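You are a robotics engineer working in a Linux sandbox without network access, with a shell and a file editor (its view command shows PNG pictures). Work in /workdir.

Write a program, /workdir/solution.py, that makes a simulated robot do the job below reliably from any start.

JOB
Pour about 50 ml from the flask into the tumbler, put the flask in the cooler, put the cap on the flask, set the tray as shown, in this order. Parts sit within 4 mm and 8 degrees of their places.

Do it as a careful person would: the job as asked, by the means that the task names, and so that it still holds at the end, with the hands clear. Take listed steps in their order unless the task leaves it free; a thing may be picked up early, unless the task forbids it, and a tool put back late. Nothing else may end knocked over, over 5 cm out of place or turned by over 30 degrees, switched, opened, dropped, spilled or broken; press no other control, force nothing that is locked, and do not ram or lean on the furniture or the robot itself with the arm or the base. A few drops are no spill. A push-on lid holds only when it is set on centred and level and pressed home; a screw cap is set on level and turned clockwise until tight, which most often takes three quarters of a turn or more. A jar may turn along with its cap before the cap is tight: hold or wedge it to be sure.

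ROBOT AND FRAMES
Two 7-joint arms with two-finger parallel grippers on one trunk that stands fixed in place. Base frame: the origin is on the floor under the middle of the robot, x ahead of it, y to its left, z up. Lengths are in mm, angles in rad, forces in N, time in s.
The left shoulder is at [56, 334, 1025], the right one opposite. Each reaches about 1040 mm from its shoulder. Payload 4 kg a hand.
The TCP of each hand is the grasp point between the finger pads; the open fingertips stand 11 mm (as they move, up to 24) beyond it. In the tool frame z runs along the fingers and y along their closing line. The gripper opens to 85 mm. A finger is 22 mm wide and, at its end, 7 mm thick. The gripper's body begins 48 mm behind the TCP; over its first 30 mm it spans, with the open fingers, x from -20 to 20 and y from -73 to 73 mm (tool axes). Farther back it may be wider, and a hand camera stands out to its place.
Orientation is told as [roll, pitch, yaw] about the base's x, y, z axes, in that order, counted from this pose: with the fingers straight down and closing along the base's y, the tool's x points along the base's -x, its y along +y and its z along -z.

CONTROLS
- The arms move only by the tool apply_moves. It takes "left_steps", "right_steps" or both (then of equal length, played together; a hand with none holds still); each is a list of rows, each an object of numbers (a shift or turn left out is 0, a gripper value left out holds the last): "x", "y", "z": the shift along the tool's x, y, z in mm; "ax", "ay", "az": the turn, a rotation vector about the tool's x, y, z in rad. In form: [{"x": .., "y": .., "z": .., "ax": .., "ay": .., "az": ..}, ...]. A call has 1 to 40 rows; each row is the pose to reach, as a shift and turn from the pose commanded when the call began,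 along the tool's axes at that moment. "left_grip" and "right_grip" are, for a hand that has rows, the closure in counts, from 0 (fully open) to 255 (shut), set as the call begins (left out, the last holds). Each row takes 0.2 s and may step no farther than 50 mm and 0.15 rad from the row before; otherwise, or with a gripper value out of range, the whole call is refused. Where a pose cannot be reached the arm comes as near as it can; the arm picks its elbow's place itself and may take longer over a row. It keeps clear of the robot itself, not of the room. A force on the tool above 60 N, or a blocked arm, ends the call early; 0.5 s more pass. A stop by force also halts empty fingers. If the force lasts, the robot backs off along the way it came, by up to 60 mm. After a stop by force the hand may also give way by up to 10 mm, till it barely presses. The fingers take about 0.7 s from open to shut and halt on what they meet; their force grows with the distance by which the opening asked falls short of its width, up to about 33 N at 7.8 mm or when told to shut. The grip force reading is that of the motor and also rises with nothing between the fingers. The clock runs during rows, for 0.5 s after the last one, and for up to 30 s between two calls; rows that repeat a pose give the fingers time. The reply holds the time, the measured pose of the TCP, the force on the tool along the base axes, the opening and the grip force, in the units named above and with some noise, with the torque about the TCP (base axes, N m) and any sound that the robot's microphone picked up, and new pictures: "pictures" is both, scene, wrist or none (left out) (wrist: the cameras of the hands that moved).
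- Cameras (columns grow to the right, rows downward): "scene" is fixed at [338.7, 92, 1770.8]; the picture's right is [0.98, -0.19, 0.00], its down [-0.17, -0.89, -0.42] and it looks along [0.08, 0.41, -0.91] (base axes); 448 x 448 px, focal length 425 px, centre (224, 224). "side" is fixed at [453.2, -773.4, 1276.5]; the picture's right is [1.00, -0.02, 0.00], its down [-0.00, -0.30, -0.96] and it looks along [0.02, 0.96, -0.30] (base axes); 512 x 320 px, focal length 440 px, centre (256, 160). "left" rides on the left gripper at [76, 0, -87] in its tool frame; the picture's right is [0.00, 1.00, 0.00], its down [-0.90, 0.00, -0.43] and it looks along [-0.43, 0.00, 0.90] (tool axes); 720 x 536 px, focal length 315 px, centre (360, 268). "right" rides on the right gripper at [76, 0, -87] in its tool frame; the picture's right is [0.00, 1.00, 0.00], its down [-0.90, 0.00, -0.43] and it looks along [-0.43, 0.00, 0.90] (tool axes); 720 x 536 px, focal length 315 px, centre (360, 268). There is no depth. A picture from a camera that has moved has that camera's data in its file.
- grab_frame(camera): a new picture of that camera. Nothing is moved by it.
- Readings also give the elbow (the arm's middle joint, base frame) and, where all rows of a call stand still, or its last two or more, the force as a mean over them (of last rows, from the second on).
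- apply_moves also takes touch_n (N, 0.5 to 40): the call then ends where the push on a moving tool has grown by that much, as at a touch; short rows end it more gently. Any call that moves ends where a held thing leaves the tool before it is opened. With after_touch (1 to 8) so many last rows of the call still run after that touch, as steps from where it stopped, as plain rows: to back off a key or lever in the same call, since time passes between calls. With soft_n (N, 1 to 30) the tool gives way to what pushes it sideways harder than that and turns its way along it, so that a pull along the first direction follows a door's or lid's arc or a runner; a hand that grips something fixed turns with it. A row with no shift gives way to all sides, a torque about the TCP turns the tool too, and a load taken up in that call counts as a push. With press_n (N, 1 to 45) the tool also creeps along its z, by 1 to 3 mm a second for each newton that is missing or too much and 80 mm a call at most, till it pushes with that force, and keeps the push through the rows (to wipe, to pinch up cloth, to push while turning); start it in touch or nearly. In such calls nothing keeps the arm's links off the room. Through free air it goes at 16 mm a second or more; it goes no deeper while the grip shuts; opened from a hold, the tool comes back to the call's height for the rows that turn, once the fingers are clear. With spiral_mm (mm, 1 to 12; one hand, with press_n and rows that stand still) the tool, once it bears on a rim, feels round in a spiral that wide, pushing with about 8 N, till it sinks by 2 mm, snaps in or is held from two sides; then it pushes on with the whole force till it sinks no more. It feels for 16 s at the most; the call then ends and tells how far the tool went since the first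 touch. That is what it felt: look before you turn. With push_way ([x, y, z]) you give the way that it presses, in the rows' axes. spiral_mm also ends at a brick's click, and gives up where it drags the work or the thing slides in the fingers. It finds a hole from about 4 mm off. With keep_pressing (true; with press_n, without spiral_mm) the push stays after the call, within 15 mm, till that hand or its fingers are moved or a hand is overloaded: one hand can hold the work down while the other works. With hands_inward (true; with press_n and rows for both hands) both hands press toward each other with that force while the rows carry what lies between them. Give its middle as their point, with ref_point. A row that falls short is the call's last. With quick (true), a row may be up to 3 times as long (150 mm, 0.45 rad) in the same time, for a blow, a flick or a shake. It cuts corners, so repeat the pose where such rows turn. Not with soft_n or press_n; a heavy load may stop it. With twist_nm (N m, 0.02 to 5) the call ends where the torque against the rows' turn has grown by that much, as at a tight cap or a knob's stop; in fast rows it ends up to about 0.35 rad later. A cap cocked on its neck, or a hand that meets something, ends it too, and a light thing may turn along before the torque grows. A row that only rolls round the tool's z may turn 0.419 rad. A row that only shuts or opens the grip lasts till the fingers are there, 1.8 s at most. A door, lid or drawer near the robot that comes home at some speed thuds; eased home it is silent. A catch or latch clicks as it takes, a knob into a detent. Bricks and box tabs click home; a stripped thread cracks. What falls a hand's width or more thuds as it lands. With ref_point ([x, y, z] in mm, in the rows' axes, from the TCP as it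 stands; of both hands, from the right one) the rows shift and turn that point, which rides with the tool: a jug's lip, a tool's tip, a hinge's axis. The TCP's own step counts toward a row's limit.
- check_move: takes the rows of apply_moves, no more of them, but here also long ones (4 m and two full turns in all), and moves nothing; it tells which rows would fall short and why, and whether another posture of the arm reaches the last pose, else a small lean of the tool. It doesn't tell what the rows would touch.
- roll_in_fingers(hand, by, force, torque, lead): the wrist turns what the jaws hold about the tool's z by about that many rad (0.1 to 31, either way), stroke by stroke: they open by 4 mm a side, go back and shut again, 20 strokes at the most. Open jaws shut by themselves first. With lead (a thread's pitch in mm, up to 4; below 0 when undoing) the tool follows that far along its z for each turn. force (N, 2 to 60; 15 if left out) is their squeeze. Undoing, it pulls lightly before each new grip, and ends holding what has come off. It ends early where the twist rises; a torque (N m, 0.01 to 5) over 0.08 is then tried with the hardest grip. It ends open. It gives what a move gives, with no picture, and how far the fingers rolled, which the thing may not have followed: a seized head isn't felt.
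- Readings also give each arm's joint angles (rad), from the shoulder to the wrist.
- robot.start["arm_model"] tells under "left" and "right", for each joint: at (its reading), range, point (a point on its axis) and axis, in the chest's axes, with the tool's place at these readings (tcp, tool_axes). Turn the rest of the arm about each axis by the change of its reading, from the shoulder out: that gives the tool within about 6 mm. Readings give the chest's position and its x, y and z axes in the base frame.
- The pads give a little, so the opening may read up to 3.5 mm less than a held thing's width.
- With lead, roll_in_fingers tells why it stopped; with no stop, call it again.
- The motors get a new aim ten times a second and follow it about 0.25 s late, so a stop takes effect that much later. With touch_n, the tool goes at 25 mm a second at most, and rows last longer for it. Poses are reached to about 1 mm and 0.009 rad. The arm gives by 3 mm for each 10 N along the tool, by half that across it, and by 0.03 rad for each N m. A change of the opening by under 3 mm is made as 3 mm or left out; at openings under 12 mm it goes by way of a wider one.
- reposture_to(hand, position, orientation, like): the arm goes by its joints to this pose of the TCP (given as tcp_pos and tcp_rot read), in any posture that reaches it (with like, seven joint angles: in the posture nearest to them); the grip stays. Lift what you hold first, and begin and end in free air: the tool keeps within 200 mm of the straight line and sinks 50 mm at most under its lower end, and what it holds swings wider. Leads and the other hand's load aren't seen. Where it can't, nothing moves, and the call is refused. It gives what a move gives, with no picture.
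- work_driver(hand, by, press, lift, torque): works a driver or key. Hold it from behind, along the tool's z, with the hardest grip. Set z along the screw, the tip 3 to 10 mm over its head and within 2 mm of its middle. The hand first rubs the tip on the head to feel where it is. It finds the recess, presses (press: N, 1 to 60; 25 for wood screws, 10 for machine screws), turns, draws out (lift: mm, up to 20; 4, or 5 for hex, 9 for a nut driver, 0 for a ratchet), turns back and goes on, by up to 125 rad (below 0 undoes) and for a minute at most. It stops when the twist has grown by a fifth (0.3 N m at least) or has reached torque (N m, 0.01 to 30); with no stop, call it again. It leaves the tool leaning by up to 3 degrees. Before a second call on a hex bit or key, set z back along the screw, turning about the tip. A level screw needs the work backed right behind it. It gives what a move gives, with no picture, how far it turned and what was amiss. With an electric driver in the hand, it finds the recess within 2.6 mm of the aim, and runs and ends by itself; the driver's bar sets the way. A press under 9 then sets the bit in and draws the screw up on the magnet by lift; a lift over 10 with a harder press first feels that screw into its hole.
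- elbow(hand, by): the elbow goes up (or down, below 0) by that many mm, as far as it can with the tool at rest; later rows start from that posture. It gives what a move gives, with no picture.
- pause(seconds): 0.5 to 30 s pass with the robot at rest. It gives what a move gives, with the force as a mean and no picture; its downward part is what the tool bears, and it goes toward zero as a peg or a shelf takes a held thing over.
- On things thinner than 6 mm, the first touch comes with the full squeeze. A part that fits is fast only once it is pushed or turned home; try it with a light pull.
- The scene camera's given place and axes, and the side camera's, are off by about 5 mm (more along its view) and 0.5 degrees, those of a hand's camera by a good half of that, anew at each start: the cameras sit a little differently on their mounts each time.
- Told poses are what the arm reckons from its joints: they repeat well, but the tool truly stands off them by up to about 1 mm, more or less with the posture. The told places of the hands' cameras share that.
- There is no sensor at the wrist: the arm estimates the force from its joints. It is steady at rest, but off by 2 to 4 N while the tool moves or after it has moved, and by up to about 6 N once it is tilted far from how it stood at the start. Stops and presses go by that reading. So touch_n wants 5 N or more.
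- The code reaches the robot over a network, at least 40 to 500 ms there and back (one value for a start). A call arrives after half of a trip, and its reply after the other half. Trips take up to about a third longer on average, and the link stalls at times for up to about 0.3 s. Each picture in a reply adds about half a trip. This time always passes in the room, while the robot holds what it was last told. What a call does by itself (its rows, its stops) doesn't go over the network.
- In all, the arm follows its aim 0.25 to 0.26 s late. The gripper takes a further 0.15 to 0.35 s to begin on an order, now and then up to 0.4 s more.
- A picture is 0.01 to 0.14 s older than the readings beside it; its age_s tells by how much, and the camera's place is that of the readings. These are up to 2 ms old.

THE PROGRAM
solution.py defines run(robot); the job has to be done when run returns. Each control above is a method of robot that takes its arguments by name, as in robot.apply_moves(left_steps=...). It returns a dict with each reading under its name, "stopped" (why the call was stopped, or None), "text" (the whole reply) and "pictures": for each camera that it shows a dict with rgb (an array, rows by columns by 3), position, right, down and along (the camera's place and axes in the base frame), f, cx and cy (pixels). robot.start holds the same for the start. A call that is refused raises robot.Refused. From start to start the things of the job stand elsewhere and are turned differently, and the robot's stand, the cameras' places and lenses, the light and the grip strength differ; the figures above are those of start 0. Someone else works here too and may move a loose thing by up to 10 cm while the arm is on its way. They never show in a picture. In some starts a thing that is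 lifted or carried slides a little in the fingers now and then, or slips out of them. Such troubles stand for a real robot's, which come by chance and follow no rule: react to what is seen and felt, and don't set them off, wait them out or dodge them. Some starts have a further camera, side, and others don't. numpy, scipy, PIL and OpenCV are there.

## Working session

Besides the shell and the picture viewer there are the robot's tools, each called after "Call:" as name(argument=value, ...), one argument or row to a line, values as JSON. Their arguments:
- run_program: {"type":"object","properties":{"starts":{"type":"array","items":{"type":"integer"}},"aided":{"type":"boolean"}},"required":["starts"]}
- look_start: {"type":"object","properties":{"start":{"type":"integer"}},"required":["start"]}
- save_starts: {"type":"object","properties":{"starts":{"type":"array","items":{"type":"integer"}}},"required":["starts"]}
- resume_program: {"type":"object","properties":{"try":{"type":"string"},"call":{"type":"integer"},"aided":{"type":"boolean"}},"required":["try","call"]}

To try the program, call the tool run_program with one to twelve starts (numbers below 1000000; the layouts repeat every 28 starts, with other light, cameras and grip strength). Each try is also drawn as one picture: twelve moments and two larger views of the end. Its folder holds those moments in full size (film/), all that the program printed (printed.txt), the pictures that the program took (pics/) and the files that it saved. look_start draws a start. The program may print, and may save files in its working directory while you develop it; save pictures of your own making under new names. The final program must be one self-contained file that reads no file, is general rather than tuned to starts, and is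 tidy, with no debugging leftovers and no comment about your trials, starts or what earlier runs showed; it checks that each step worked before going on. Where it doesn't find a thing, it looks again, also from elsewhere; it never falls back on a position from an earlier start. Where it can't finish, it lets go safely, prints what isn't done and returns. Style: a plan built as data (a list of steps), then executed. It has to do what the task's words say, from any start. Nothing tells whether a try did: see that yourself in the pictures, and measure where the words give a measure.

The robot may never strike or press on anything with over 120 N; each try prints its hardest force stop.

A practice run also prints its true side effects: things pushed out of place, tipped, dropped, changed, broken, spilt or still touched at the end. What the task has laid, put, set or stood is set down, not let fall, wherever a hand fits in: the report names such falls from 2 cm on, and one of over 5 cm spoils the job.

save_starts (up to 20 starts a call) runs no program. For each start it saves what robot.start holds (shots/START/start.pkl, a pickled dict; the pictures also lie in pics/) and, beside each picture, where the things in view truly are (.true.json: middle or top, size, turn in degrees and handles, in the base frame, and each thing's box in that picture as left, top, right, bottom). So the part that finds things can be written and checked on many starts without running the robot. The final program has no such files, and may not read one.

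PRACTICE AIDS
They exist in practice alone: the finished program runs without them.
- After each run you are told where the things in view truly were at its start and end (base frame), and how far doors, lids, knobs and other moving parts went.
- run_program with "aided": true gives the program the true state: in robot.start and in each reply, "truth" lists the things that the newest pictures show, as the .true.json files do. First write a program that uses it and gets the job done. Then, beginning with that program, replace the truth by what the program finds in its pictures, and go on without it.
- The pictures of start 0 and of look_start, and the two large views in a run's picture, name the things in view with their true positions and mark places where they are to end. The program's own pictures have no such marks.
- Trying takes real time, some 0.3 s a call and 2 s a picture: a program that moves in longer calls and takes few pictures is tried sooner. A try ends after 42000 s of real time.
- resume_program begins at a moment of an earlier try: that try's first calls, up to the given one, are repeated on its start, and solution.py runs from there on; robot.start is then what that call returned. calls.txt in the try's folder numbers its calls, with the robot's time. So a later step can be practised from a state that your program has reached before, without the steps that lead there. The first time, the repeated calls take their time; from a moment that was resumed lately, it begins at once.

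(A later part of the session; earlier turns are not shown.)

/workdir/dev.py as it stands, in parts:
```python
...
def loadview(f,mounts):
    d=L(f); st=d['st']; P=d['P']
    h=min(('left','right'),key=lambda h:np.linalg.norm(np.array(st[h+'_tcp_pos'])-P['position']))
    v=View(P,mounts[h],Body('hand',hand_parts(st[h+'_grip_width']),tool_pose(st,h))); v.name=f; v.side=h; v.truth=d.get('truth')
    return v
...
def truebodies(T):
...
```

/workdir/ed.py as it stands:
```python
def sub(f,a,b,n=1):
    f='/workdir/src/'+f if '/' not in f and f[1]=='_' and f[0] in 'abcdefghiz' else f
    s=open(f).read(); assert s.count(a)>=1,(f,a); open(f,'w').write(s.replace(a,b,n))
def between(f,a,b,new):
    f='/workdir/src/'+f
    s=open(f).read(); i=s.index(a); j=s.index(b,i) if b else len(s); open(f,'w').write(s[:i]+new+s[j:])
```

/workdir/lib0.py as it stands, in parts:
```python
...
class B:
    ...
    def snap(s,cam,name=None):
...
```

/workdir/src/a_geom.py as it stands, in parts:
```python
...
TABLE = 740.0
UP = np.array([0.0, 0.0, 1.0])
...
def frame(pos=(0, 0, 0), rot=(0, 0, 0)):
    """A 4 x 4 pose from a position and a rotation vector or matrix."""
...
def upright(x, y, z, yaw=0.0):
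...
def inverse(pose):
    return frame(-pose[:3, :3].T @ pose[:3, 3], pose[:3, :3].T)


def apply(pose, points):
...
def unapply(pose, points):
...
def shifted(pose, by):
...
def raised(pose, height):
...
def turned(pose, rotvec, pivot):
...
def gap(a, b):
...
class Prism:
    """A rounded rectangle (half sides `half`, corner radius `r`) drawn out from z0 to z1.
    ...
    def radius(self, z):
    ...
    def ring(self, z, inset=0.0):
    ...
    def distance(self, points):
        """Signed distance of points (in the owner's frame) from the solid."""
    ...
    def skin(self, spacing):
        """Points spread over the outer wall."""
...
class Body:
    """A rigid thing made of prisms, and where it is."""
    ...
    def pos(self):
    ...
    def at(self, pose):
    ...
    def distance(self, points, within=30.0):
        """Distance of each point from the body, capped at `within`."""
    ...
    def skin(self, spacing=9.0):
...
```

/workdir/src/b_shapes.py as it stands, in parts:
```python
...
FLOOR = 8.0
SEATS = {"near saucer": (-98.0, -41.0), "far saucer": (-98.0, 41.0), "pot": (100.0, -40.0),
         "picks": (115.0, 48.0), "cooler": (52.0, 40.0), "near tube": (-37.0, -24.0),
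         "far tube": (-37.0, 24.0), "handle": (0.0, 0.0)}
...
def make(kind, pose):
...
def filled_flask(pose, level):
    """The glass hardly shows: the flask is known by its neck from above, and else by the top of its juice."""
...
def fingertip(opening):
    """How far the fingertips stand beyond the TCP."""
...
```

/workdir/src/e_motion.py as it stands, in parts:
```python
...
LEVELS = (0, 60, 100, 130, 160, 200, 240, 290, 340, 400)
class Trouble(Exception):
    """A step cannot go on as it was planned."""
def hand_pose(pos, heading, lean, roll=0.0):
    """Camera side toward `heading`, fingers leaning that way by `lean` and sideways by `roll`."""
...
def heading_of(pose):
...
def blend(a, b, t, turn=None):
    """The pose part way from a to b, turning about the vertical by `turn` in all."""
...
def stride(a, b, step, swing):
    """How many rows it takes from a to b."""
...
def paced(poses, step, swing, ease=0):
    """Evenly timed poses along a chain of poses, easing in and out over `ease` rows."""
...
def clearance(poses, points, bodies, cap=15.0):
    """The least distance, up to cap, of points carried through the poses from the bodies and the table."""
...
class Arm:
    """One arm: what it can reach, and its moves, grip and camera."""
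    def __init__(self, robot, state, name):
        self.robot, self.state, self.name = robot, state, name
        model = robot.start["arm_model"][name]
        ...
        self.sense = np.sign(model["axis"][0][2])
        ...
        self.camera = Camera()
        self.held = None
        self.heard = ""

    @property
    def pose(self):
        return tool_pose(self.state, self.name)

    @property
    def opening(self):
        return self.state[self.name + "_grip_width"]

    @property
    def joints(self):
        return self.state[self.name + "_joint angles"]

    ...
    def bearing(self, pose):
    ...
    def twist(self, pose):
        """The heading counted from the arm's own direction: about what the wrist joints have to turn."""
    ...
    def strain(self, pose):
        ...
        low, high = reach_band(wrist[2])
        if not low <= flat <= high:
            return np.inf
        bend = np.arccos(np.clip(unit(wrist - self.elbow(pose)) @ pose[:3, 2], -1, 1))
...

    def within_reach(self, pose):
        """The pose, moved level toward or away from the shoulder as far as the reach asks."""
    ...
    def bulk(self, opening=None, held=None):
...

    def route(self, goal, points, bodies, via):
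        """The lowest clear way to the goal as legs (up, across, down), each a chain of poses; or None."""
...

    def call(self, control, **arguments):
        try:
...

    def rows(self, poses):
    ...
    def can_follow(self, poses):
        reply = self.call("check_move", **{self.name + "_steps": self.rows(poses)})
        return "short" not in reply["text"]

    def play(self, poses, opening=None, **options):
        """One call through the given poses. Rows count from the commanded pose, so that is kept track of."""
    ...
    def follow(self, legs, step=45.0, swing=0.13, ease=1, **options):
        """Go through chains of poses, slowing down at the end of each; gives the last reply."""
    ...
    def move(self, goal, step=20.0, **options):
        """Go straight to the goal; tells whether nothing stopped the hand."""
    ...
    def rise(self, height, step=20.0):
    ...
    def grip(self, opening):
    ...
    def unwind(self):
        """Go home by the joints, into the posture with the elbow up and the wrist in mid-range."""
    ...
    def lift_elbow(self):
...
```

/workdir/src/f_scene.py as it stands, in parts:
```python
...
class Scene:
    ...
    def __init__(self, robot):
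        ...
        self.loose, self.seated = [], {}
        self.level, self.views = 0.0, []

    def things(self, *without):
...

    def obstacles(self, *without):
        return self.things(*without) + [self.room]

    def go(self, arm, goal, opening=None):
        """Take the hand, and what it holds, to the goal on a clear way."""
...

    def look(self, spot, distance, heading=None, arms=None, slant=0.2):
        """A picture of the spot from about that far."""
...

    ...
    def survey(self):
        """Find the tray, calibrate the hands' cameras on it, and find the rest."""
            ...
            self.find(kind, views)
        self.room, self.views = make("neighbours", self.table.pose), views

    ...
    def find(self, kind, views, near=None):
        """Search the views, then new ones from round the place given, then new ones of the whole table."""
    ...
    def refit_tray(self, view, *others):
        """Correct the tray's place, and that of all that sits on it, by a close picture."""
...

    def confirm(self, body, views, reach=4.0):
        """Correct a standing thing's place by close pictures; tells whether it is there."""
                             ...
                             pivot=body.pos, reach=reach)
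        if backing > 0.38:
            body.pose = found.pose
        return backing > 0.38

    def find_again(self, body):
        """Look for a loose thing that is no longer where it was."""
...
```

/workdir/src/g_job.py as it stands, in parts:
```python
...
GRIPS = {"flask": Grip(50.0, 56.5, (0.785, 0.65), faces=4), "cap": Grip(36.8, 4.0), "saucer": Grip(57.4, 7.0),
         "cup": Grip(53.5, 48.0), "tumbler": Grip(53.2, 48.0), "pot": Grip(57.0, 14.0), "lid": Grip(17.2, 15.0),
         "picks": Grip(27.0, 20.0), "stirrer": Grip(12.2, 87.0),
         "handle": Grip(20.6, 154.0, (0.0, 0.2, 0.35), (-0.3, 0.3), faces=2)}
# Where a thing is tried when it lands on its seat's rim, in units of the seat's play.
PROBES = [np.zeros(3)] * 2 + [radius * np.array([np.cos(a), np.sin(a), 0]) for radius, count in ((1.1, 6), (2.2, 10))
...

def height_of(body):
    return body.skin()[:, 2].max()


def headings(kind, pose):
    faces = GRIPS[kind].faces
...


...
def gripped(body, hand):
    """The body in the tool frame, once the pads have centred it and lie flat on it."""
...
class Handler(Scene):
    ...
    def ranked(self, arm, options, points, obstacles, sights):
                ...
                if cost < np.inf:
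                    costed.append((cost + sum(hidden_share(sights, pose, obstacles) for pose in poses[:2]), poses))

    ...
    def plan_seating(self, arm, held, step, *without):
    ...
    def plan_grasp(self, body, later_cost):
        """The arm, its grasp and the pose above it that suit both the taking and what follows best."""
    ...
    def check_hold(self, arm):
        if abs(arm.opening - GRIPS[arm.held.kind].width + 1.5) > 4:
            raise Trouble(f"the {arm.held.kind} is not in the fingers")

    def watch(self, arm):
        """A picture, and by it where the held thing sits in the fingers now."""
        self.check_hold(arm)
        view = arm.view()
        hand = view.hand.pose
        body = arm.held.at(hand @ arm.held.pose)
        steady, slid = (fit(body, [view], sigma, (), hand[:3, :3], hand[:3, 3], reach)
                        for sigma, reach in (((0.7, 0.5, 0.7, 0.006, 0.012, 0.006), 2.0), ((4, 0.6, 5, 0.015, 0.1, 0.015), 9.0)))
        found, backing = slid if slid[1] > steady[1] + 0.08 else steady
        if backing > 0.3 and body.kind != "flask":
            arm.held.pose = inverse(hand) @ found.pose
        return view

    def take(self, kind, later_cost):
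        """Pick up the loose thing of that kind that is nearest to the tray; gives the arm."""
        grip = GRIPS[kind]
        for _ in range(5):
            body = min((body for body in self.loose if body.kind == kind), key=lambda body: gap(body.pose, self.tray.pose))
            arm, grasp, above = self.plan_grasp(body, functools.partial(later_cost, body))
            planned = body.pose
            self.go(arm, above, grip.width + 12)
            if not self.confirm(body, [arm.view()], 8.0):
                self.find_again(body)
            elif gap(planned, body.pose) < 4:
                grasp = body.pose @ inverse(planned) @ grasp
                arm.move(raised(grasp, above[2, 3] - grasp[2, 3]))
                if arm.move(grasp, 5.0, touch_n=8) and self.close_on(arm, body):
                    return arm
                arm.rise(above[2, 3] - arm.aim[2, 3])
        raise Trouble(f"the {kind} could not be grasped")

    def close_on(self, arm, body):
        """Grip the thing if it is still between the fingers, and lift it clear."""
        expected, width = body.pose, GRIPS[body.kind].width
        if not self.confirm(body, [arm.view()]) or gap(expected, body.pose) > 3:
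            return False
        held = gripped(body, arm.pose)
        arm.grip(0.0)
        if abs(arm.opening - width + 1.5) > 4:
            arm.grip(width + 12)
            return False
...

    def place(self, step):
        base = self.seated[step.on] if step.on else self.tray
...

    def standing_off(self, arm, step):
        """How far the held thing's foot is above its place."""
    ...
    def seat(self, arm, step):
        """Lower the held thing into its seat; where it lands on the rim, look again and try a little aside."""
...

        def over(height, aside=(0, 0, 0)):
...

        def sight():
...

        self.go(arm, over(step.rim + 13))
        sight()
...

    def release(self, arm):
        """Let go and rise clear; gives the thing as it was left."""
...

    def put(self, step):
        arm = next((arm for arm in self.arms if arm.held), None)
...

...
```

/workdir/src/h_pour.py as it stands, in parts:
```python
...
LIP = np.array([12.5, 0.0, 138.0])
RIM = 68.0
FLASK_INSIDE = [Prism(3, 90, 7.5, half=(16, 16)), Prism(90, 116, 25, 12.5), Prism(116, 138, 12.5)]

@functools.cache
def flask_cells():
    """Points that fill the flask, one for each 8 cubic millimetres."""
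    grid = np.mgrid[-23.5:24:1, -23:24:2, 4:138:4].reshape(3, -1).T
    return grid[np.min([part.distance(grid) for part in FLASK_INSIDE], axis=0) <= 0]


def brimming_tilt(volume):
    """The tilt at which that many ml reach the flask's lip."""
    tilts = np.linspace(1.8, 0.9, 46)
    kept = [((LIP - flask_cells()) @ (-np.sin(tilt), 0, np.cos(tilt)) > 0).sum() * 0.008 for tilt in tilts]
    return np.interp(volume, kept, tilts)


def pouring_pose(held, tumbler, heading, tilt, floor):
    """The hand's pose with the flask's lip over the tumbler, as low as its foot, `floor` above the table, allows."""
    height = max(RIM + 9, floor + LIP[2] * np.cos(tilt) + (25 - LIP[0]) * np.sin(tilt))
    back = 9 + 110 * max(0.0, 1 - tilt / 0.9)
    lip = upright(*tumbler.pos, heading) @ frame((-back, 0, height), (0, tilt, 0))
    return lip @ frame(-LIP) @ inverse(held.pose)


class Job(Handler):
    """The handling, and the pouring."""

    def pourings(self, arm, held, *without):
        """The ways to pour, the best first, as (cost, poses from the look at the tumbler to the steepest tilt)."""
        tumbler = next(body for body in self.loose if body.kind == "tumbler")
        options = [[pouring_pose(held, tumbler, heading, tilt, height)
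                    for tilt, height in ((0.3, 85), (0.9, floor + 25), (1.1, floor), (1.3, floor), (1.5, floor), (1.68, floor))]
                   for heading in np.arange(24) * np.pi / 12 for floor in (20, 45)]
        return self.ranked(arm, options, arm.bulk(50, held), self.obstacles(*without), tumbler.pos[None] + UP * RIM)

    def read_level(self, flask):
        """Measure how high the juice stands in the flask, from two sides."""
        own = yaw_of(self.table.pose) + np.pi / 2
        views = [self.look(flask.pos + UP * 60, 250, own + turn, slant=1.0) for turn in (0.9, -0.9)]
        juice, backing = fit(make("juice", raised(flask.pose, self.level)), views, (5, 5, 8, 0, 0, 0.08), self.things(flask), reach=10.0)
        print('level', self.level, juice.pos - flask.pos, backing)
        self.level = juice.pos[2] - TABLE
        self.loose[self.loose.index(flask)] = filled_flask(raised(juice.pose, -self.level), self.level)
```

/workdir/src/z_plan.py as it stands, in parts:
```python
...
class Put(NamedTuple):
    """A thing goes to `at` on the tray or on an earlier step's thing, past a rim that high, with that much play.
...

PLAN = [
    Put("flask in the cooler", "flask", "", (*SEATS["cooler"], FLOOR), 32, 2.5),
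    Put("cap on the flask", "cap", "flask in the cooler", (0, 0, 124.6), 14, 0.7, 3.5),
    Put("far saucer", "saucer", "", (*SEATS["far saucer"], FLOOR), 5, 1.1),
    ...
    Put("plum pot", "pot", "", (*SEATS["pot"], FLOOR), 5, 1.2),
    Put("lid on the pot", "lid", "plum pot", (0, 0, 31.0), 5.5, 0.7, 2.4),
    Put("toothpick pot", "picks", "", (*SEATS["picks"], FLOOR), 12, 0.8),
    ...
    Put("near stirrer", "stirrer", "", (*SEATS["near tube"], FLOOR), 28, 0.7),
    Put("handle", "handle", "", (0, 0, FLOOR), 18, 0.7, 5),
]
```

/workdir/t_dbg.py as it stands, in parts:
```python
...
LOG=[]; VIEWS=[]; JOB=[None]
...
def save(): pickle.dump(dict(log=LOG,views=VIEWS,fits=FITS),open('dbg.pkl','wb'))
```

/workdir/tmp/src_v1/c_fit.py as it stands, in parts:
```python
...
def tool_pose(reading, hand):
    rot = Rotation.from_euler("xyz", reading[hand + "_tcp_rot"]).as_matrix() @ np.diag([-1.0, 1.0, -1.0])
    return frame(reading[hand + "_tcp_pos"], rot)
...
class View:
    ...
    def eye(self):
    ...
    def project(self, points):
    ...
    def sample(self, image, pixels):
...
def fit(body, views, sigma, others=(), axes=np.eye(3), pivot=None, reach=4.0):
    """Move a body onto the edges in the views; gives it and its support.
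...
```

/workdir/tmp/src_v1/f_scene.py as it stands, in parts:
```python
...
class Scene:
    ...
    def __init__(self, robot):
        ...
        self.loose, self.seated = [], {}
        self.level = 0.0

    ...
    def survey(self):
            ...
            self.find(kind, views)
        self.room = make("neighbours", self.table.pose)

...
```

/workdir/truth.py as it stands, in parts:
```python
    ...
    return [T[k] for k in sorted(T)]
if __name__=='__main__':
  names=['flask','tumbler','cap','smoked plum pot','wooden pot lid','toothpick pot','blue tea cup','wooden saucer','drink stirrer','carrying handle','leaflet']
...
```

View /workdir/tmp/v.png

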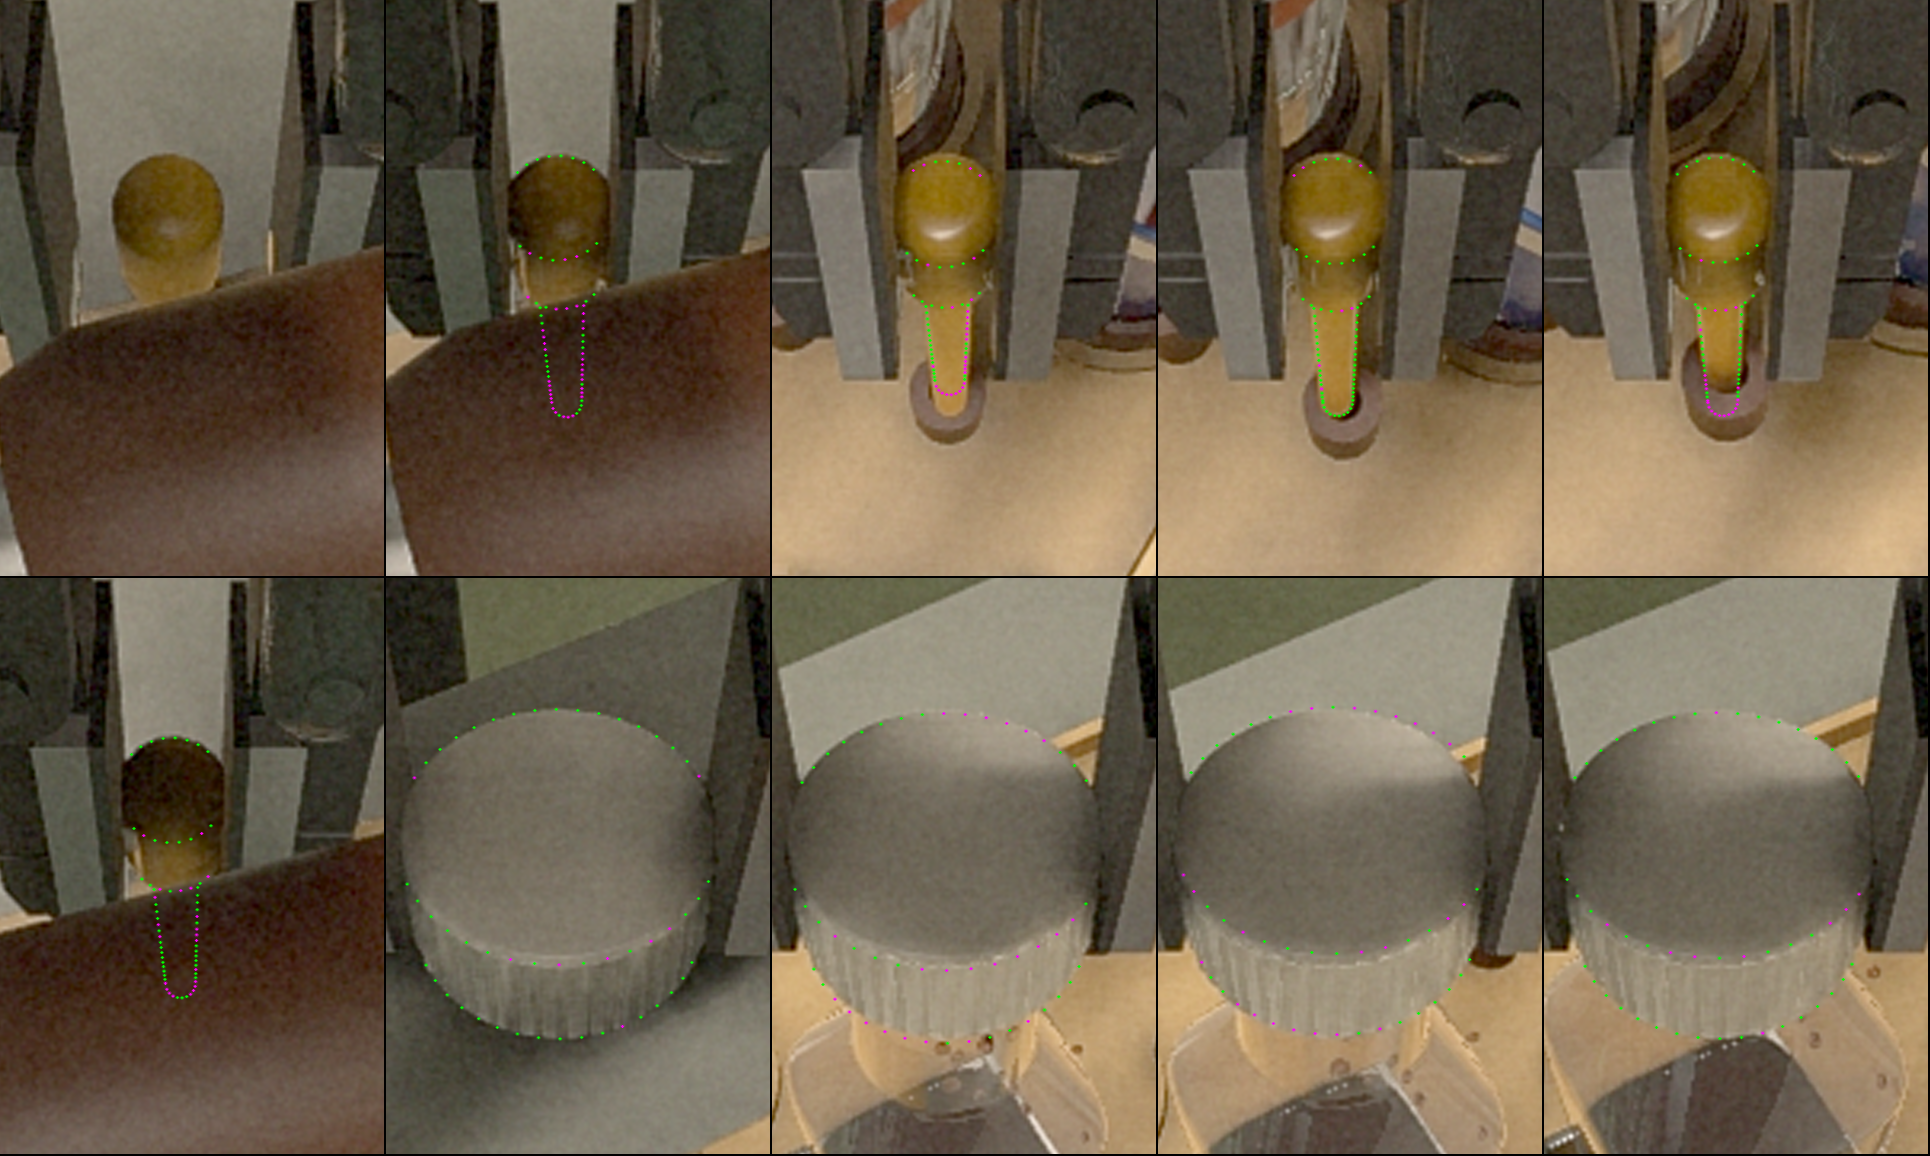

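```bash
cd /workdir && python3 - <<'E'
from ed import *
sub('a_geom.py','    return frame(-pose[:3, :3].T @ pose[:3, 3], pose[:3, :3].T)','    return np.linalg.inv(pose)')
between('e_motion.py','    def route(','    def call(','''    def routes(self, goal, points, bodies, via):
        """Yield the lowest clear ways to the goal, straight or bent toward `via`, with the hand turning either way round.

        A way is a list of legs (up, across, down), each a chain of poses.
        """
        start = self.aim
        natural = self.bearing(goal) - self.bearing(start) + self.twist(goal) - self.twist(start)
        need = min(12, clearance([start, goal], points, bodies) - 1)
        for turn, detour in itertools.product((natural, natural - np.sign(natural) * 2 * np.pi), (0.0, 1.0)):
            for level in LEVELS:
                a, b = (raised(pose, max(0, max(TABLE + level, goal[2, 3]) - pose[2, 3])) for pose in (start, goal))
                count = int(max(abs(turn) / 0.25, stride(a, b, 30, 0.25), 6 * detour)) + 1
                across = [blend(a, b, t, turn) for t in np.linspace(0, 1, count + 1)]
                pull = detour * np.array([*(via - across[count // 2][:3, 3])[:2], 0])
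                across = [shifted(pose, pull * np.sin(np.pi * i / count)) for i, pose in enumerate(across)]
                legs = [[self.within_reach(pose) for pose in paced(leg, 12, 0.08)]
                        for leg in ([start, a], across, [b, goal]) if stride(leg[0], leg[len(leg) // 2], 1, 0.01) > 0.5]
                chain = [goal] + sum(legs, [])
                if clearance(chain[::5], points, bodies) >= need and clearance(chain, points, bodies) >= need:
                    yield legs
                    break

''')
sub('e_motion.py','''        reply = self.call("check_move", **{self.name + "_steps": self.rows(poses)})
''','''        """Ask the robot whether the arm gets through the poses."""
        reply = self.call("check_move", **{self.name + "_steps": self.rows(poses[::-(len(poses) // 40 + 1)][::-1])})
''')
sub('e_motion.py','''    @property
    def home(self):''','''    @property
    def wound(self):
        """Whether the joints have left the posture that the reckoning of reach counts on."""
        joints = self.joints
        return min(joints[1], joints[5]) < 0 or abs(joints[2]) > 1.6 or abs(joints[4]) > 2.4

    @property
    def home(self):''')
sub('e_motion.py','''        self.held = None
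''','''        self.held = self.taken = None
        self.shunned = []
''')
sub('e_motion.py','''        if not low <= flat <= high:
            return np.inf''','''        if not low <= flat <= high or any(stride(pose, other, 15, 0.3) < 1 for other in self.shunned):
            return np.inf''')
between('f_scene.py','    def go(','    def look(','''    def go(self, arm, goal, opening=None, then=()):
        """Take the hand, and what it holds, to the goal on a clear way, such that it can go on through `then`."""
        for other in self.arms:
            if other is not arm and gap(other.pose, other.home) > 20:
                self.rest(other)
        if arm.wound and not arm.held:
            self.rest(arm)
        self.travel(arm, goal, opening, then)

    def travel(self, arm, goal, opening=None, then=()):
        arm.lift_elbow()
        points = arm.bulk(max(arm.opening, opening or 0), arm.held)
        routes = arm.routes(goal, points, self.obstacles(), apply(self.tray.pose, (0, -150, 0)))
        legs = next((legs for legs in routes if arm.can_follow([*sum(legs, []), goal, *then])), None)
        if legs is None:
            arm.shunned += [goal, *then]
            raise Trouble("there is no clear way for the hand")
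        pace = (30.0, 0.1, 2) if arm.held else (45.0, 0.13, 1)
        reply = arm.follow(legs, *pace, opening=opening)
        if reply["stopped"] or stride(arm.pose, goal, 8, 0.04) > 1:
            raise Trouble(f"the hand did not arrive ({reply['stopped'] or 'out of reach'})")

    def rest(self, arm):
        """Take an empty hand out of the way without turning its wrist, then its joints back to mid-range."""
        swing = UP * (arm.bearing(arm.home) - arm.bearing(arm.aim))
        self.travel(arm, arm.within_reach(frame(arm.home[:3, 3], turned(arm.aim, swing, arm.shoulder)[:3, :3])))
        arm.unwind()

''')
sub('f_scene.py','def confirm(self, body, views, reach=4.0):','def confirm(self, body, views, reach=4.0, least=0.38):')
sub('f_scene.py','''        if backing > 0.38:
            body.pose = found.pose
        return backing > 0.38''','''        if backing > least:
            body.pose = found.pose
        return backing > least''')
sub('f_scene.py','self.level, self.views = 0.0, []','self.level = 0.0')
sub('f_scene.py','self.room, self.views = make("neighbours", self.table.pose), views','self.room = make("neighbours", self.table.pose)')
sub('f_scene.py','''    def obstacles(self''','''    def nearest(self, kind):
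        """The loose thing of that kind that is nearest to the tray."""
        if not any(body.kind == kind for body in self.loose):
            self.find(kind, [])
        return min((body for body in self.loose if body.kind == kind), key=lambda body: gap(body.pose, self.tray.pose))

    def obstacles(self''')
between('g_job.py','# Where a thing is tried','def height_of','''# Where a thing is tried while it lands on its seat's rim, in units of the seat's play.
PROBES = [radius * np.array([np.cos(a), np.sin(a), 0]) for radius, count in ((0, 2), (1.1, 6), (0, 1), (2.2, 9), (0, 1))
          for a in np.arange(count) * 2 * np.pi / count]


''')
sub('g_job.py','costed.append((cost + sum(hidden','costed.append((cost + 2 * sum(hidden')
between('g_job.py','    def watch(','    def place(','''    def watch(self, arm):
        """A picture, and by it where the held thing sits in the fingers now: as it was taken, or slid and turned."""
        self.check_hold(arm)
        view = arm.view()
        if arm.held.kind != "flask":
            hand = view.hand.pose
            body = arm.held.at(hand @ arm.taken)
            pinch = apply(body.pose, (0, 0, (GRIPS[body.kind].tip + height_of(body)) / 2))
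            axes = upright(0, 0, 0, heading_of(hand))[:3, :3]
            steady, slid = (fit(body, [view], sigma, (), axes, pinch, reach) for sigma, reach in (
                ((0.6, 0.4, 0.3, 0.006, 0.012, 0.006), 2.0), ((1.5, 0.5, 4, 0.012, 0.08, 0.012), 9.0)))
            if slid[1] > max(0.35, steady[1] + 0.08):
                arm.taken = arm.held.pose = inverse(hand) @ slid[0].pose
            elif steady[1] > 0.3:
                arm.held.pose = inverse(hand) @ steady[0].pose
        return view

    def take(self, kind, later_cost):
        """Pick up the loose thing of that kind that is nearest to the tray; gives the arm."""
        for attempt in range(5):
            body, least = self.nearest(kind), 0.38 - 0.05 * attempt
            arm, grasp, above = self.plan_grasp(body, functools.partial(later_cost, body))
            planned = body.pose
            self.go(arm, above, GRIPS[kind].width + 12, [grasp])
            if not self.confirm(body, [arm.view()], 8.0, least):
                self.find_again(body)
            elif gap(planned, body.pose) < 4:
                grasp = body.pose @ inverse(planned) @ grasp
                arm.move(raised(grasp, above[2, 3] - grasp[2, 3]))
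                if arm.move(grasp, 5.0, touch_n=8) and self.close_on(arm, body, least):
                    return arm
                arm.rise(above[2, 3] - arm.aim[2, 3])
        raise Trouble(f"the {kind} could not be grasped")

    def close_on(self, arm, body, least):
        """Grip the thing if it is still between the fingers, and lift it clear."""
        expected, width = body.pose, GRIPS[body.kind].width
        if body.kind != "flask" and not (self.confirm(body, [arm.view()], least=least) and gap(expected, body.pose) < 3):
            return False
        held = gripped(body, arm.pose)
        arm.grip(0.0)
        if abs(arm.opening - width + 1.5) > 4:
            arm.grip(width + 12)
            return False
        self.loose.remove(body)
        arm.held, arm.taken = held, held.pose
        low = clearance([raised(body.pose, 18)], body.skin(), self.things()) > 8
        arm.rise(18 if low else 45, 8.0)
        self.watch(arm)
        return True

''')
between('g_job.py','        self.go(arm, over(step.rim + 13))','    def release(','''        self.go(arm, over(step.rim + 13), then=[over(0)])
        sight()
        arm.move(over(step.rim + 5), 5.0)
        highest = step.rim
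        for probe in PROBES:
            sight()
            arm.move(over(step.rim + 3, probe * step.play), 5.0)
            arm.heard = ""
            arm.move(over(-1.5, probe * step.play), 1.5, touch_n=6)
            if step.proud + 2 < self.standing_off(arm, step) < highest - 4:
                arm.move(over(-12.0, probe * step.play), 1.5, touch_n=11)
            self.watch(arm)
            height = self.standing_off(arm, step)
            highest = max(highest, height)
            if height < highest - step.rim + min(step.proud + 3, (step.proud + step.rim) / 2):
                return
            arm.rise(step.rim + 4 - height, 5.0)
        raise Trouble(f"the {step.kind} does not go into its seat")

''')
between('g_job.py','    def put(','','''    def holder(self):
        return next((arm for arm in self.arms if arm.held), None)

    def put(self, step):
        arm = self.holder() or self.take(step.kind, lambda body, arm, held: self.plan_seating(arm, held, step, body)[0])
        self.seat(arm, step)
        body = self.seated[step.name] = self.release(arm)
        body.pose[2, 3] = self.place(step)[2, 3] + step.proud
        if step.proud:
            self.press(arm, step)
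        view = arm.view()
        self.refit_tray(view)
        if not self.confirm(body, [view], least=0.3) or np.linalg.norm((body.pos - self.place(step)[:3, 3])[:2]) > 3.3:
            self.loose.append(self.seated.pop(step.name))
            raise Trouble(f"the {step.kind} does not sit in its place")

    def press(self, arm, step):
        """Press the thing down with the shut fingers, harder each time, till it has been heard to snap."""
        body = self.seated[step.name]
        top = apply(body.pose, (0, 0, height_of(body)))
        options = [[hand_pose(top + UP * (height + fingertip(0)), heading, 0.0) for height in (0, 12)]
                   for heading in heading_of(arm.pose) + np.arange(24) * np.pi / 12]
        poses = self.cheapest(arm, options, arm.bulk(0), self.obstacles(body), top[None])[1]
        if poses is None:
            raise Trouble(f"the {step.kind} cannot be pressed")
        arm.grip(0.0)
        self.go(arm, poses[1], then=poses[:1])
        arm.move(raised(poses[0], -6), 2.0, touch_n=6)
        for force in (15, 25, 35, 45):
            arm.play([arm.aim] * 8, press_n=force)
            if "snap" in arm.heard:
                break
        print('pressed', force, repr(arm.heard), round(arm.pose[2, 3] - poses[0][2, 3] + step.proud, 1))
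        arm.rise(force + 15, 10.0)
        arm.grip(60.0)
        body.pose[2, 3] = self.place(step)[2, 3]

    def recover(self):
        """After a trouble: note a thing that has left the fingers, and bring the hands clear."""
        for arm in self.arms:
            if arm.held and not arm.holds:
                lost, arm.held = arm.held, None
                arm.rise(60)
                self.find(lost.kind, [], np.array([*arm.pose[:2, 3], TABLE]))
''')
sub('g_job.py','''        if abs(arm.opening - GRIPS[arm.held.kind].width + 1.5) > 4:
            raise''','''        if not fits(arm.held.kind, arm.opening):
            raise''')
sub('g_job.py','''        if abs(arm.opening - width + 1.5) > 4:''','''        if not fits(body.kind, arm.opening):''')
sub('g_job.py','not arm.holds:','not fits(arm.held.kind, arm.opening):')
sub('g_job.py','''def headings(''','''def fits(kind, opening):
    """Whether shut fingers stand as far apart as they do on such a thing."""
    return abs(opening - GRIPS[kind].width + 1.5) < 4


def headings(''')
between('h_pour.py','@functools.cache','','''@functools.cache
def flask_cells():
    """Points that fill the flask, one for each 8 cubic millimetres."""
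    grid = np.mgrid[-23.5:24:1, -23:24:2, 4:138:4].reshape(3, -1).T
    return grid[np.min([part.distance(grid) for part in FLASK_INSIDE], axis=0) <= 0]


def brimming_tilt(ml):
    """The tilt at which that much juice reaches the flask's lip."""
    tilts = np.linspace(1.8, 0.9, 46)
    kept = [((LIP - flask_cells()) @ (-np.sin(tilt), 0, np.cos(tilt)) > 0).sum() * 0.008 for tilt in tilts]
    return np.interp(ml, kept, tilts)


def head_for(ml):
    """How many ml must stand above the lip for that many to run over it, as over a weir, in one dip."""
    return 7.8 + (ml + np.sqrt(ml ** 2 + 110 * ml)) / 2


def juice_in(tumbler, view):
    """The ml in the tumbler, from the height at which the edge of the juice shows through its mouth."""
    levels = np.arange(TUMBLER_INSIDE.z0, 56, 0.5)
    contrast = []
    for level in levels:
        edge, inner, outer = (apply(tumbler.pose, TUMBLER_INSIDE.ring(level, inset)) for inset in (0, 0.6, -0.6))
        mouth = edge + (view.eye - edge) * (RIM - level) / (view.eye[2] - edge[:, 2:])
        seen = np.linalg.norm((mouth - tumbler.pos)[:, :2], axis=1) < 23
        change = (view.sample(view.tones, view.project(outer)[None]) - view.sample(view.tones, view.project(inner)[None]))[0]
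        contrast.append(np.tanh(change[seen, 0] - change[seen, 1]).sum() / (seen.sum() + 4))
    level = levels[np.argmax(contrast)]
    print('tumbler level', level, 'contrast %.2f' % max(contrast))
    area = np.pi * TUMBLER_INSIDE.radius((level + levels[0]) / 2) ** 2
    return area * (level - levels[0]) / 1000 if max(contrast) > 0.15 else 0.0


def pouring_pose(held, tumbler, heading, floor, tilt):
    """The hand's pose that tilts the flask toward the tumbler.

    Near upright the flask is high and well back, where the camera looks into the tumbler. Then its lip
    comes over the tumbler, as low as it can while its foot stays `floor` above the table.
    """
    floor = np.interp(tilt, (LOOKING, 1.1), (85, floor))
    height = max(RIM + 9, floor + LIP[2] * np.cos(tilt) + (25 - LIP[0]) * np.sin(tilt))
    back = np.interp(tilt, (LOOKING, 0.9), (95, 9))
    lip = upright(*tumbler.pos, heading) @ frame((-back, 0, height), (0, tilt, 0))
    return lip @ frame(-LIP) @ inverse(held.pose)


class Job(Handler):
    """The handling, and the pouring."""

    def plan_pouring(self, arm, held, *without):
        """The cost of the best way to pour, and its poses at TILTS."""
        tumbler = self.nearest("tumbler")
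        options = [[pouring_pose(held, tumbler, heading, floor, tilt) for tilt in TILTS]
                   for heading in np.arange(24) * np.pi / 12 for floor in (22, 45)]
        return self.cheapest(arm, options, arm.bulk(50, held), self.obstacles(*without), tumbler.pos[None] + UP * RIM)

    def gauge_flask(self):
        """Measure from two sides how high the juice stands in the flask; gives its ml."""
        for _ in range(3):
            flask = self.nearest("flask")
            arm = min(self.workers, key=lambda arm: np.linalg.norm(arm.shoulder - flask.pos))
            own = np.arctan2(*(flask.pos - arm.shoulder)[1::-1])
            views = [self.look(flask.pos + UP * 60, 250, own + turn, [arm], 1.0) for turn in (0.9, -0.9)]
            juice, backing = fit(make("juice", raised(flask.pose, self.level)), views, (5, 5, 8, 0, 0, 0.08),
                                 self.things(flask), reach=10.0)
            print('level', self.level, juice.pos - flask.pos, backing)
            if backing > 0.33:
                self.level = juice.pos[2] - TABLE
                self.loose[self.loose.index(flask)] = filled_flask(raised(juice.pose, -self.level), self.level)
                return 2.16 * (self.level - FLASK_INSIDE[0].z0)
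            self.find_again(flask)
        raise Trouble("the juice in the flask is not to be seen")

    def aim_flask(self, arm):
        """Bring the flask to where the tumbler is seen; gives the hand's pose for each tilt, and the ml in the tumbler."""
        for _ in range(4):
            tumbler = self.nearest("tumbler")
            planned, poses = tumbler.pose, self.plan_pouring(arm, arm.held)[1]
            if poses is None:
                raise Trouble("there is no room to pour")
            self.go(arm, poses[0], then=poses[1:])
            view = self.watch(arm)
            if not self.confirm(tumbler, [view], 8.0):
                self.find_again(tumbler)
            elif gap(planned, tumbler.pose) < 5:
                floor = round(apply(poses[3] @ arm.held.pose, (25, 0, 0))[2] - TABLE)
                heading = heading_of(poses[0] @ arm.held.pose @ frame(rot=(np.pi, 0, 0)))
                return functools.partial(pouring_pose, arm.held, tumbler, heading, floor), juice_in(tumbler, view)
        raise Trouble("the tumbler is not to be seen")

    def dip(self, arm, pose_at, brimming, steepest):
        """Tilt the flask past the brim, hold it for two seconds, and raise it briskly."""
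        ready = min(1.3, brimming - 0.1)
        reply = arm.follow([[pose_at(tilt) for tilt in np.linspace(LOOKING, ready, 14)[1:]]], 15.0, 0.06)
        if not reply["stopped"] and stride(arm.pose, pose_at(ready), 4, 0.03) < 1:
            tilts = [*np.linspace(ready, steepest, 11)[1:], *[steepest] * 10, *np.linspace(steepest, 1.0, 10)[1:]]
            arm.play([pose_at(tilt) for tilt in tilts])
            ready = 1.0
        self.check_hold(arm)
        arm.follow([[pose_at(tilt) for tilt in np.linspace(ready, LOOKING, 10)[1:]]], 15.0, 0.06)

    def pour(self, step):
        """Pour in dips, each a little short of what is still wanted, and measure the tumbler after each."""
        arm = self.holder()
        if not arm:
            self.juice = self.gauge_flask()
            arm = self.take("flask", lambda body, arm, held: self.plan_seating(arm, held, step.then, body)[0]
                            + self.plan_pouring(arm, held, body)[0])
        pose_at, poured = self.aim_flask(arm)
        for _ in range(5):
            print('poured %.1f of %.1f' % (poured, self.juice))
            if poured > step.ml - 5:
                if poured > step.ml + 12:
                    print(f"{step.name}: {poured:.0f} ml have gone in")
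                return
            kept = self.juice - head_for(step.ml - 1.5 - poured)
            self.dip(arm, pose_at, brimming_tilt(self.juice), brimming_tilt(kept))
            before, (pose_at, poured) = poured, self.aim_flask(arm)
            gone = max(0.0, poured - before)
            self.juice = min(self.juice + 10, kept + head_for(gone)) - gone
        raise Trouble(f"only {poured:.0f} ml have gone in")
''')
sub('h_pour.py','''

@functools.cache''','''TUMBLER_INSIDE = Prism(8, RIM, 21.35, 25.07)
LOOKING = 0.25
TILTS = (LOOKING, 0.55, 0.9, 1.1, 1.3, 1.5, 1.68)


@functools.cache''')
sub('f_scene.py','self.level = 0.0','self.level = self.juice = 0.0')
between('z_plan.py','PLAN = [','    Put("cap','''class Pour(NamedTuple):
    """That many ml go from the flask into the tumbler; the flask stays in the hand for the step `then`."""
    name: str
    ml: float
    then: Put


COOLING = Put("flask in the cooler", "flask", "", (*SEATS["cooler"], FLOOR), 32, 2.5)
PLAN = [
    Pour("juice into the tumbler", 50.0, COOLING),
    COOLING,
''')
open('/workdir/src/z_plan.py','a').write('''ACTIONS = {Pour: Job.pour, Put: Job.put}
ATTEMPTS = 5


def carry_out(job, step):
    """Do a step, starting it over from the state that a trouble has left."""
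    for attempt in range(ATTEMPTS):
        try:
            return ACTIONS[type(step)](job, step)
        except Trouble as trouble:
            if attempt == ATTEMPTS - 1:
                raise
            print(f"{step.name}: {trouble}; trying again")
            job.recover()


def run(robot):
    job, left = Job(robot), list(PLAN)
    try:
        job.survey()
        while left:
            carry_out(job, left[0])
            del left[0]
    except Trouble as trouble:
        print(f"Stopped: {trouble}. Not done: {', '.join(step.name for step in left)}.")
    for arm in job.arms:
        if not arm.held and gap(arm.pose, arm.home) > 20:
            job.rest(arm)
''')
sub('z_plan.py','(0, 0, 31.0), 5.5, 0.7, 2.4)','(0, 0, 31.0), 5.5, 0.7, 3.0)')
sub('z_plan.py','18, 0.7, 5)','18, 0.7, 3.5)')
E
cat > t_run.py <<'E'
_run=run
_init=Job.__init__
def __init__(self,robot): _init(self,robot); JOB[0]=self
Job.__init__=__init__
_co=carry_out
def carry_out(job,step):
    n=len(LOG); _co(job,step); OUT.append('%s %d'%(step.name[:9],len(LOG)-n)+(' %.1f'%np.linalg.norm((job.seated[step.name].pos-job.place(step)[:3,3])[:2]) if step.name in job.seated else ''))
OUT=[]
def run(robot):
    try: _run(robot)
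    finally: save(); print(' | '.join(OUT))
E
cat > fake.py <<'E'
"""planner-only dry run on all layouts"""
import sys,time,pickle
import dev
from dev import *
import truth
class R:
    class Refused(Exception): pass
    def __init__(s,n):
        s.start=pickle.load(open(f'shots/{n}/start.pkl','rb')); s.P={h:tool_pose(s.start,h) for h in('left','right')}; s.w={h:85. for h in s.P}; s.rows=0; s.job=None; s.low=99
    def rep(s):
        o={'stopped':None,'text':'','heard':'snap'}
        for h,P in s.P.items():
            o[h+'_tcp_pos']=P[:3,3].copy(); o[h+'_tcp_rot']=Rotation.from_matrix(P[:3,:3]@np.diag([-1.,1,-1])).as_euler('xyz'); o[h+'_grip_width']=s.w[h]; o[h+'_joint angles']=[0,1,0,1,0,1,0]; o[h+'_elbow']=[0,0,2000]
        return o
    def apply_moves(s,**k):
        for h in s.P:
            if h+'_steps' in k:
                r=k[h+'_steps']; s.rows+=len(r); assert len(r)<=40; last=np.eye(4)
                for x in r:
                    T=frame([x[c] for c in 'xyz'],[x['a'+c] for c in 'xyz'])
                    if stride(last,T,50,.15)>1: raise s.Refused('step')
                    last=T
                s.P[h]=s.P[h]@T
                if h+'_grip' in k: s.w[h]=85.7-.337*k[h+'_grip'] if k[h+'_grip']<250 else s.want
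        return s.rep()
    def check_move(s,**k): return s.rep()
    def reposture_to(s,hand,position,orientation,like):
        s.P[hand]=tool_pose({hand+'_tcp_pos':position,hand+'_tcp_rot':orientation},hand); return s.rep()
def setup(n):
    r=R(n); j=Job(r); T=truth.things(n); B=truebodies(T); seen=[]
    for b in B:
        if not any(o.kind==b.kind and gap(o.pose,b.pose)<8 for o in seen): seen.append(b)
    j.tray=[b for b in seen if b.kind=='tray'][0]; j.loose=[b for b in seen if b.kind not in('tray','block')]
    h=[b for b in j.loose if b.kind=='handle'][0]; st=[b for b in j.loose if b.kind=='stirrer'][0]
    if unapply(h.pose,st.pos)[0]<0: h.pose=h.pose@upright(0,0,0,np.pi)
    j.loose.append(make('block',h.pose@upright(18,0,-5)))
    j.table=make('table',j.tray.pose@upright(0,45,0)); j.room=make('neighbours',j.table.pose); j.leaflet=make('leaflet',j.tray.pose@upright(0,122,0))
    for t in T:
        if t['name']=='leaflet' and abs(unapply(j.tray.pose,t['centre'])[0])<300: j.leaflet=make('leaflet',upright(*t['centre'][:2],740,np.radians(t['yaw']))@upright(0,-96,0))
    if not any(b.kind=='cap' for b in j.loose):
        c=[make('cap',j.tray.pose@upright(x,y,0)) for x in range(190,400,20) for y in range(-130,120,20)]
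        j.loose.append(max(c,key=lambda b:min(70,min(gap(b.pose,o.pose) for o in j.loose))))
    reach={a:np.linalg.norm((a.shoulder-j.tray.pos)[:2]) for a in j.arms}; j.workers=[a for a in j.arms if reach[a]<=max(800,min(reach.values()))]
    j.level=65
    for a in j.arms: r.P[a.name]=a.home; a.state.update(r.rep()); a.aim=a.pose
    return r,j
Arm.view=lambda s: type('V',(),dict(hand=Body('h',[],s.pose)))
Job.confirm=lambda *a,**k: True
Job.refit_tray=lambda *a,**k: True
Job.watch=lambda s,arm: arm.view()
_co=Job.close_on
def close_on(s,arm,body,least): s.robot.want=GRIPS[body.kind].width-1; s.note=f"{arm.name[0]}{np.degrees(np.arccos(-arm.pose[2,2])):.0f}"; r=_co(s,arm,body,least); s.robot.want=0; return r
Job.close_on=close_on
_ch=Job.cheapest
def cheapest(s,*a):
    r=_ch(s,*a); s.cost=r[0]; return r
Job.cheapest=cheapest
_pg=Job.plan_grasp
def gauge(s):
    fl=s.nearest('flask'); arm=min(s.workers,key=lambda a:np.linalg.norm(a.shoulder-fl.pos)); own=np.arctan2(*(fl.pos-arm.shoulder)[1::-1])
    for t in(.9,-.9): s.look(fl.pos+UP*60,250,own+t,[arm],1.)
    return 135.
Job.gauge_flask=gauge
dev.print=lambda *a,**k: LINES.append(a[0]) if 'trying' in str(a[0]) else None
for n in map(int,sys.argv[1:]) if __name__=='__main__' else ():
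    r,j=setup(n); t=time.time(); o=[]; LINES=[]; q=iter([0,50]*9); dev.juice_in=lambda *a: next(q)
    for s in PLAN:
        try: carry_out(j,s); o.append(f'{j.note}:{j.cost:.1f}')
        except Trouble as e: o.append(f'FAIL {s.name}: {e}'); break
    print(n,f'{time.time()-t:.0f}s {r.rows}rows',' '.join(o),LINES or '',flush=True)
E
(OMP_NUM_THREADS=1 timeout 560 python3 fake.py $(seq 0 13) > tmp/f1.txt 2>&1 &  OMP_NUM_THREADS=1 timeout 560 python3 fake.py $(seq 14 27) > tmp/f2.txt 2>&1; wait); cat tmp/f1.txt tmp/f2.txt | cut -c1-330
```

```text
/workdir/fake.py:52: RuntimeWarning: invalid value encountered in arccos
  def close_on(s,arm,body,least): s.robot.want=GRIPS[body.kind].width-1; s.note=f"{arm.name[0]}{np.degrees(np.arccos(-arm.pose[2,2])):.0f}"; r=_co(s,arm,body,least); s.robot.want=0; return r
0 13s 1245rows l37:1.0 l37:0.2 lnan:0.3 l0:1.1 l0:1.2 l0:0.0 lnan:0.0 l0:0.3 l29:0.0 l11:1.2 l0:0.0 l0:0.0 l17:0.0 
1 14s 377rows r37:1.4 r37:0.5 r0:0.3 rnan:1.1 FAIL near saucer: no hand can get at the saucer ['near saucer: there is no clear way for the hand; trying again', 'near saucer: there is no clear way for the hand; trying again', 'near saucer: there is no clear way for the hand; trying again', 'near saucer: no hand can get at the sau
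2 1s 122rows FAIL juice into the tumbler: no hand can get at the flask ['juice into the tumbler: no hand can get at the flask; trying again', 'juice into the tumbler: no hand can get at the flask; trying again', 'juice into the tumbler: no hand can get at the flask; trying again', 'juice into the tumbler: no hand can get at the 
3 8s 454rows r45:0.8 r45:0.4 r11:1.0 l11:0.9 l0:1.1 FAIL cup on the far saucer: no hand can get at the cup ['cup on the far saucer: no hand can get at the cup; trying again', 'cup on the far saucer: no hand can get at the cup; trying again', 'cup on the far saucer: no hand can get at the cup; trying again', 'cup on the far sauce
Traceback (most recent call last):
  File "/workdir/fake.py", line 68, in <module>
    try: carry_out(j,s); o.append(f'{j.note}:{j.cost:.1f}')
         ~~~~~~~~~^^^^^
  File "<string>", line 1568, in carry_out
  File "<string>", line 1344, in put
  File "<string>", line 1260, in take
  File "<string>", line 966, in nearest
  File "<string>", line 1092, in find
  File "<string>", line 1065, in recognise
  File "<string>", line 661, in candidates
  File "<string>", line 614, in search
AttributeError: type object 'V' has no attribute 'uncovered'
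14 28s 487rows r45:0.7 r45:0.2 r0:0.3 r0:1.1 FAIL near saucer: there is no clear way for the hand ['near saucer: there is no clear way for the hand; trying again', 'near saucer: there is no clear way for the hand; trying again', 'near saucer: there is no clear way for the hand; trying again', 'near saucer: there is no clear way 
Traceback (most recent call last):
  File "/workdir/fake.py", line 68, in <module>
    try: carry_out(j,s); o.append(f'{j.note}:{j.cost:.1f}')
         ~~~~~~~~~^^^^^
  File "<string>", line 1568, in carry_out
  File "<string>", line 1344, in put
  File "<string>", line 1260, in take
  File "<string>", line 966, in nearest
  File "<string>", line 1092, in find
  File "<string>", line 1065, in recognise
  File "<string>", line 661, in candidates
  File "<string>", line 614, in search
AttributeError: type object 'V' has no attribute 'uncovered'
```

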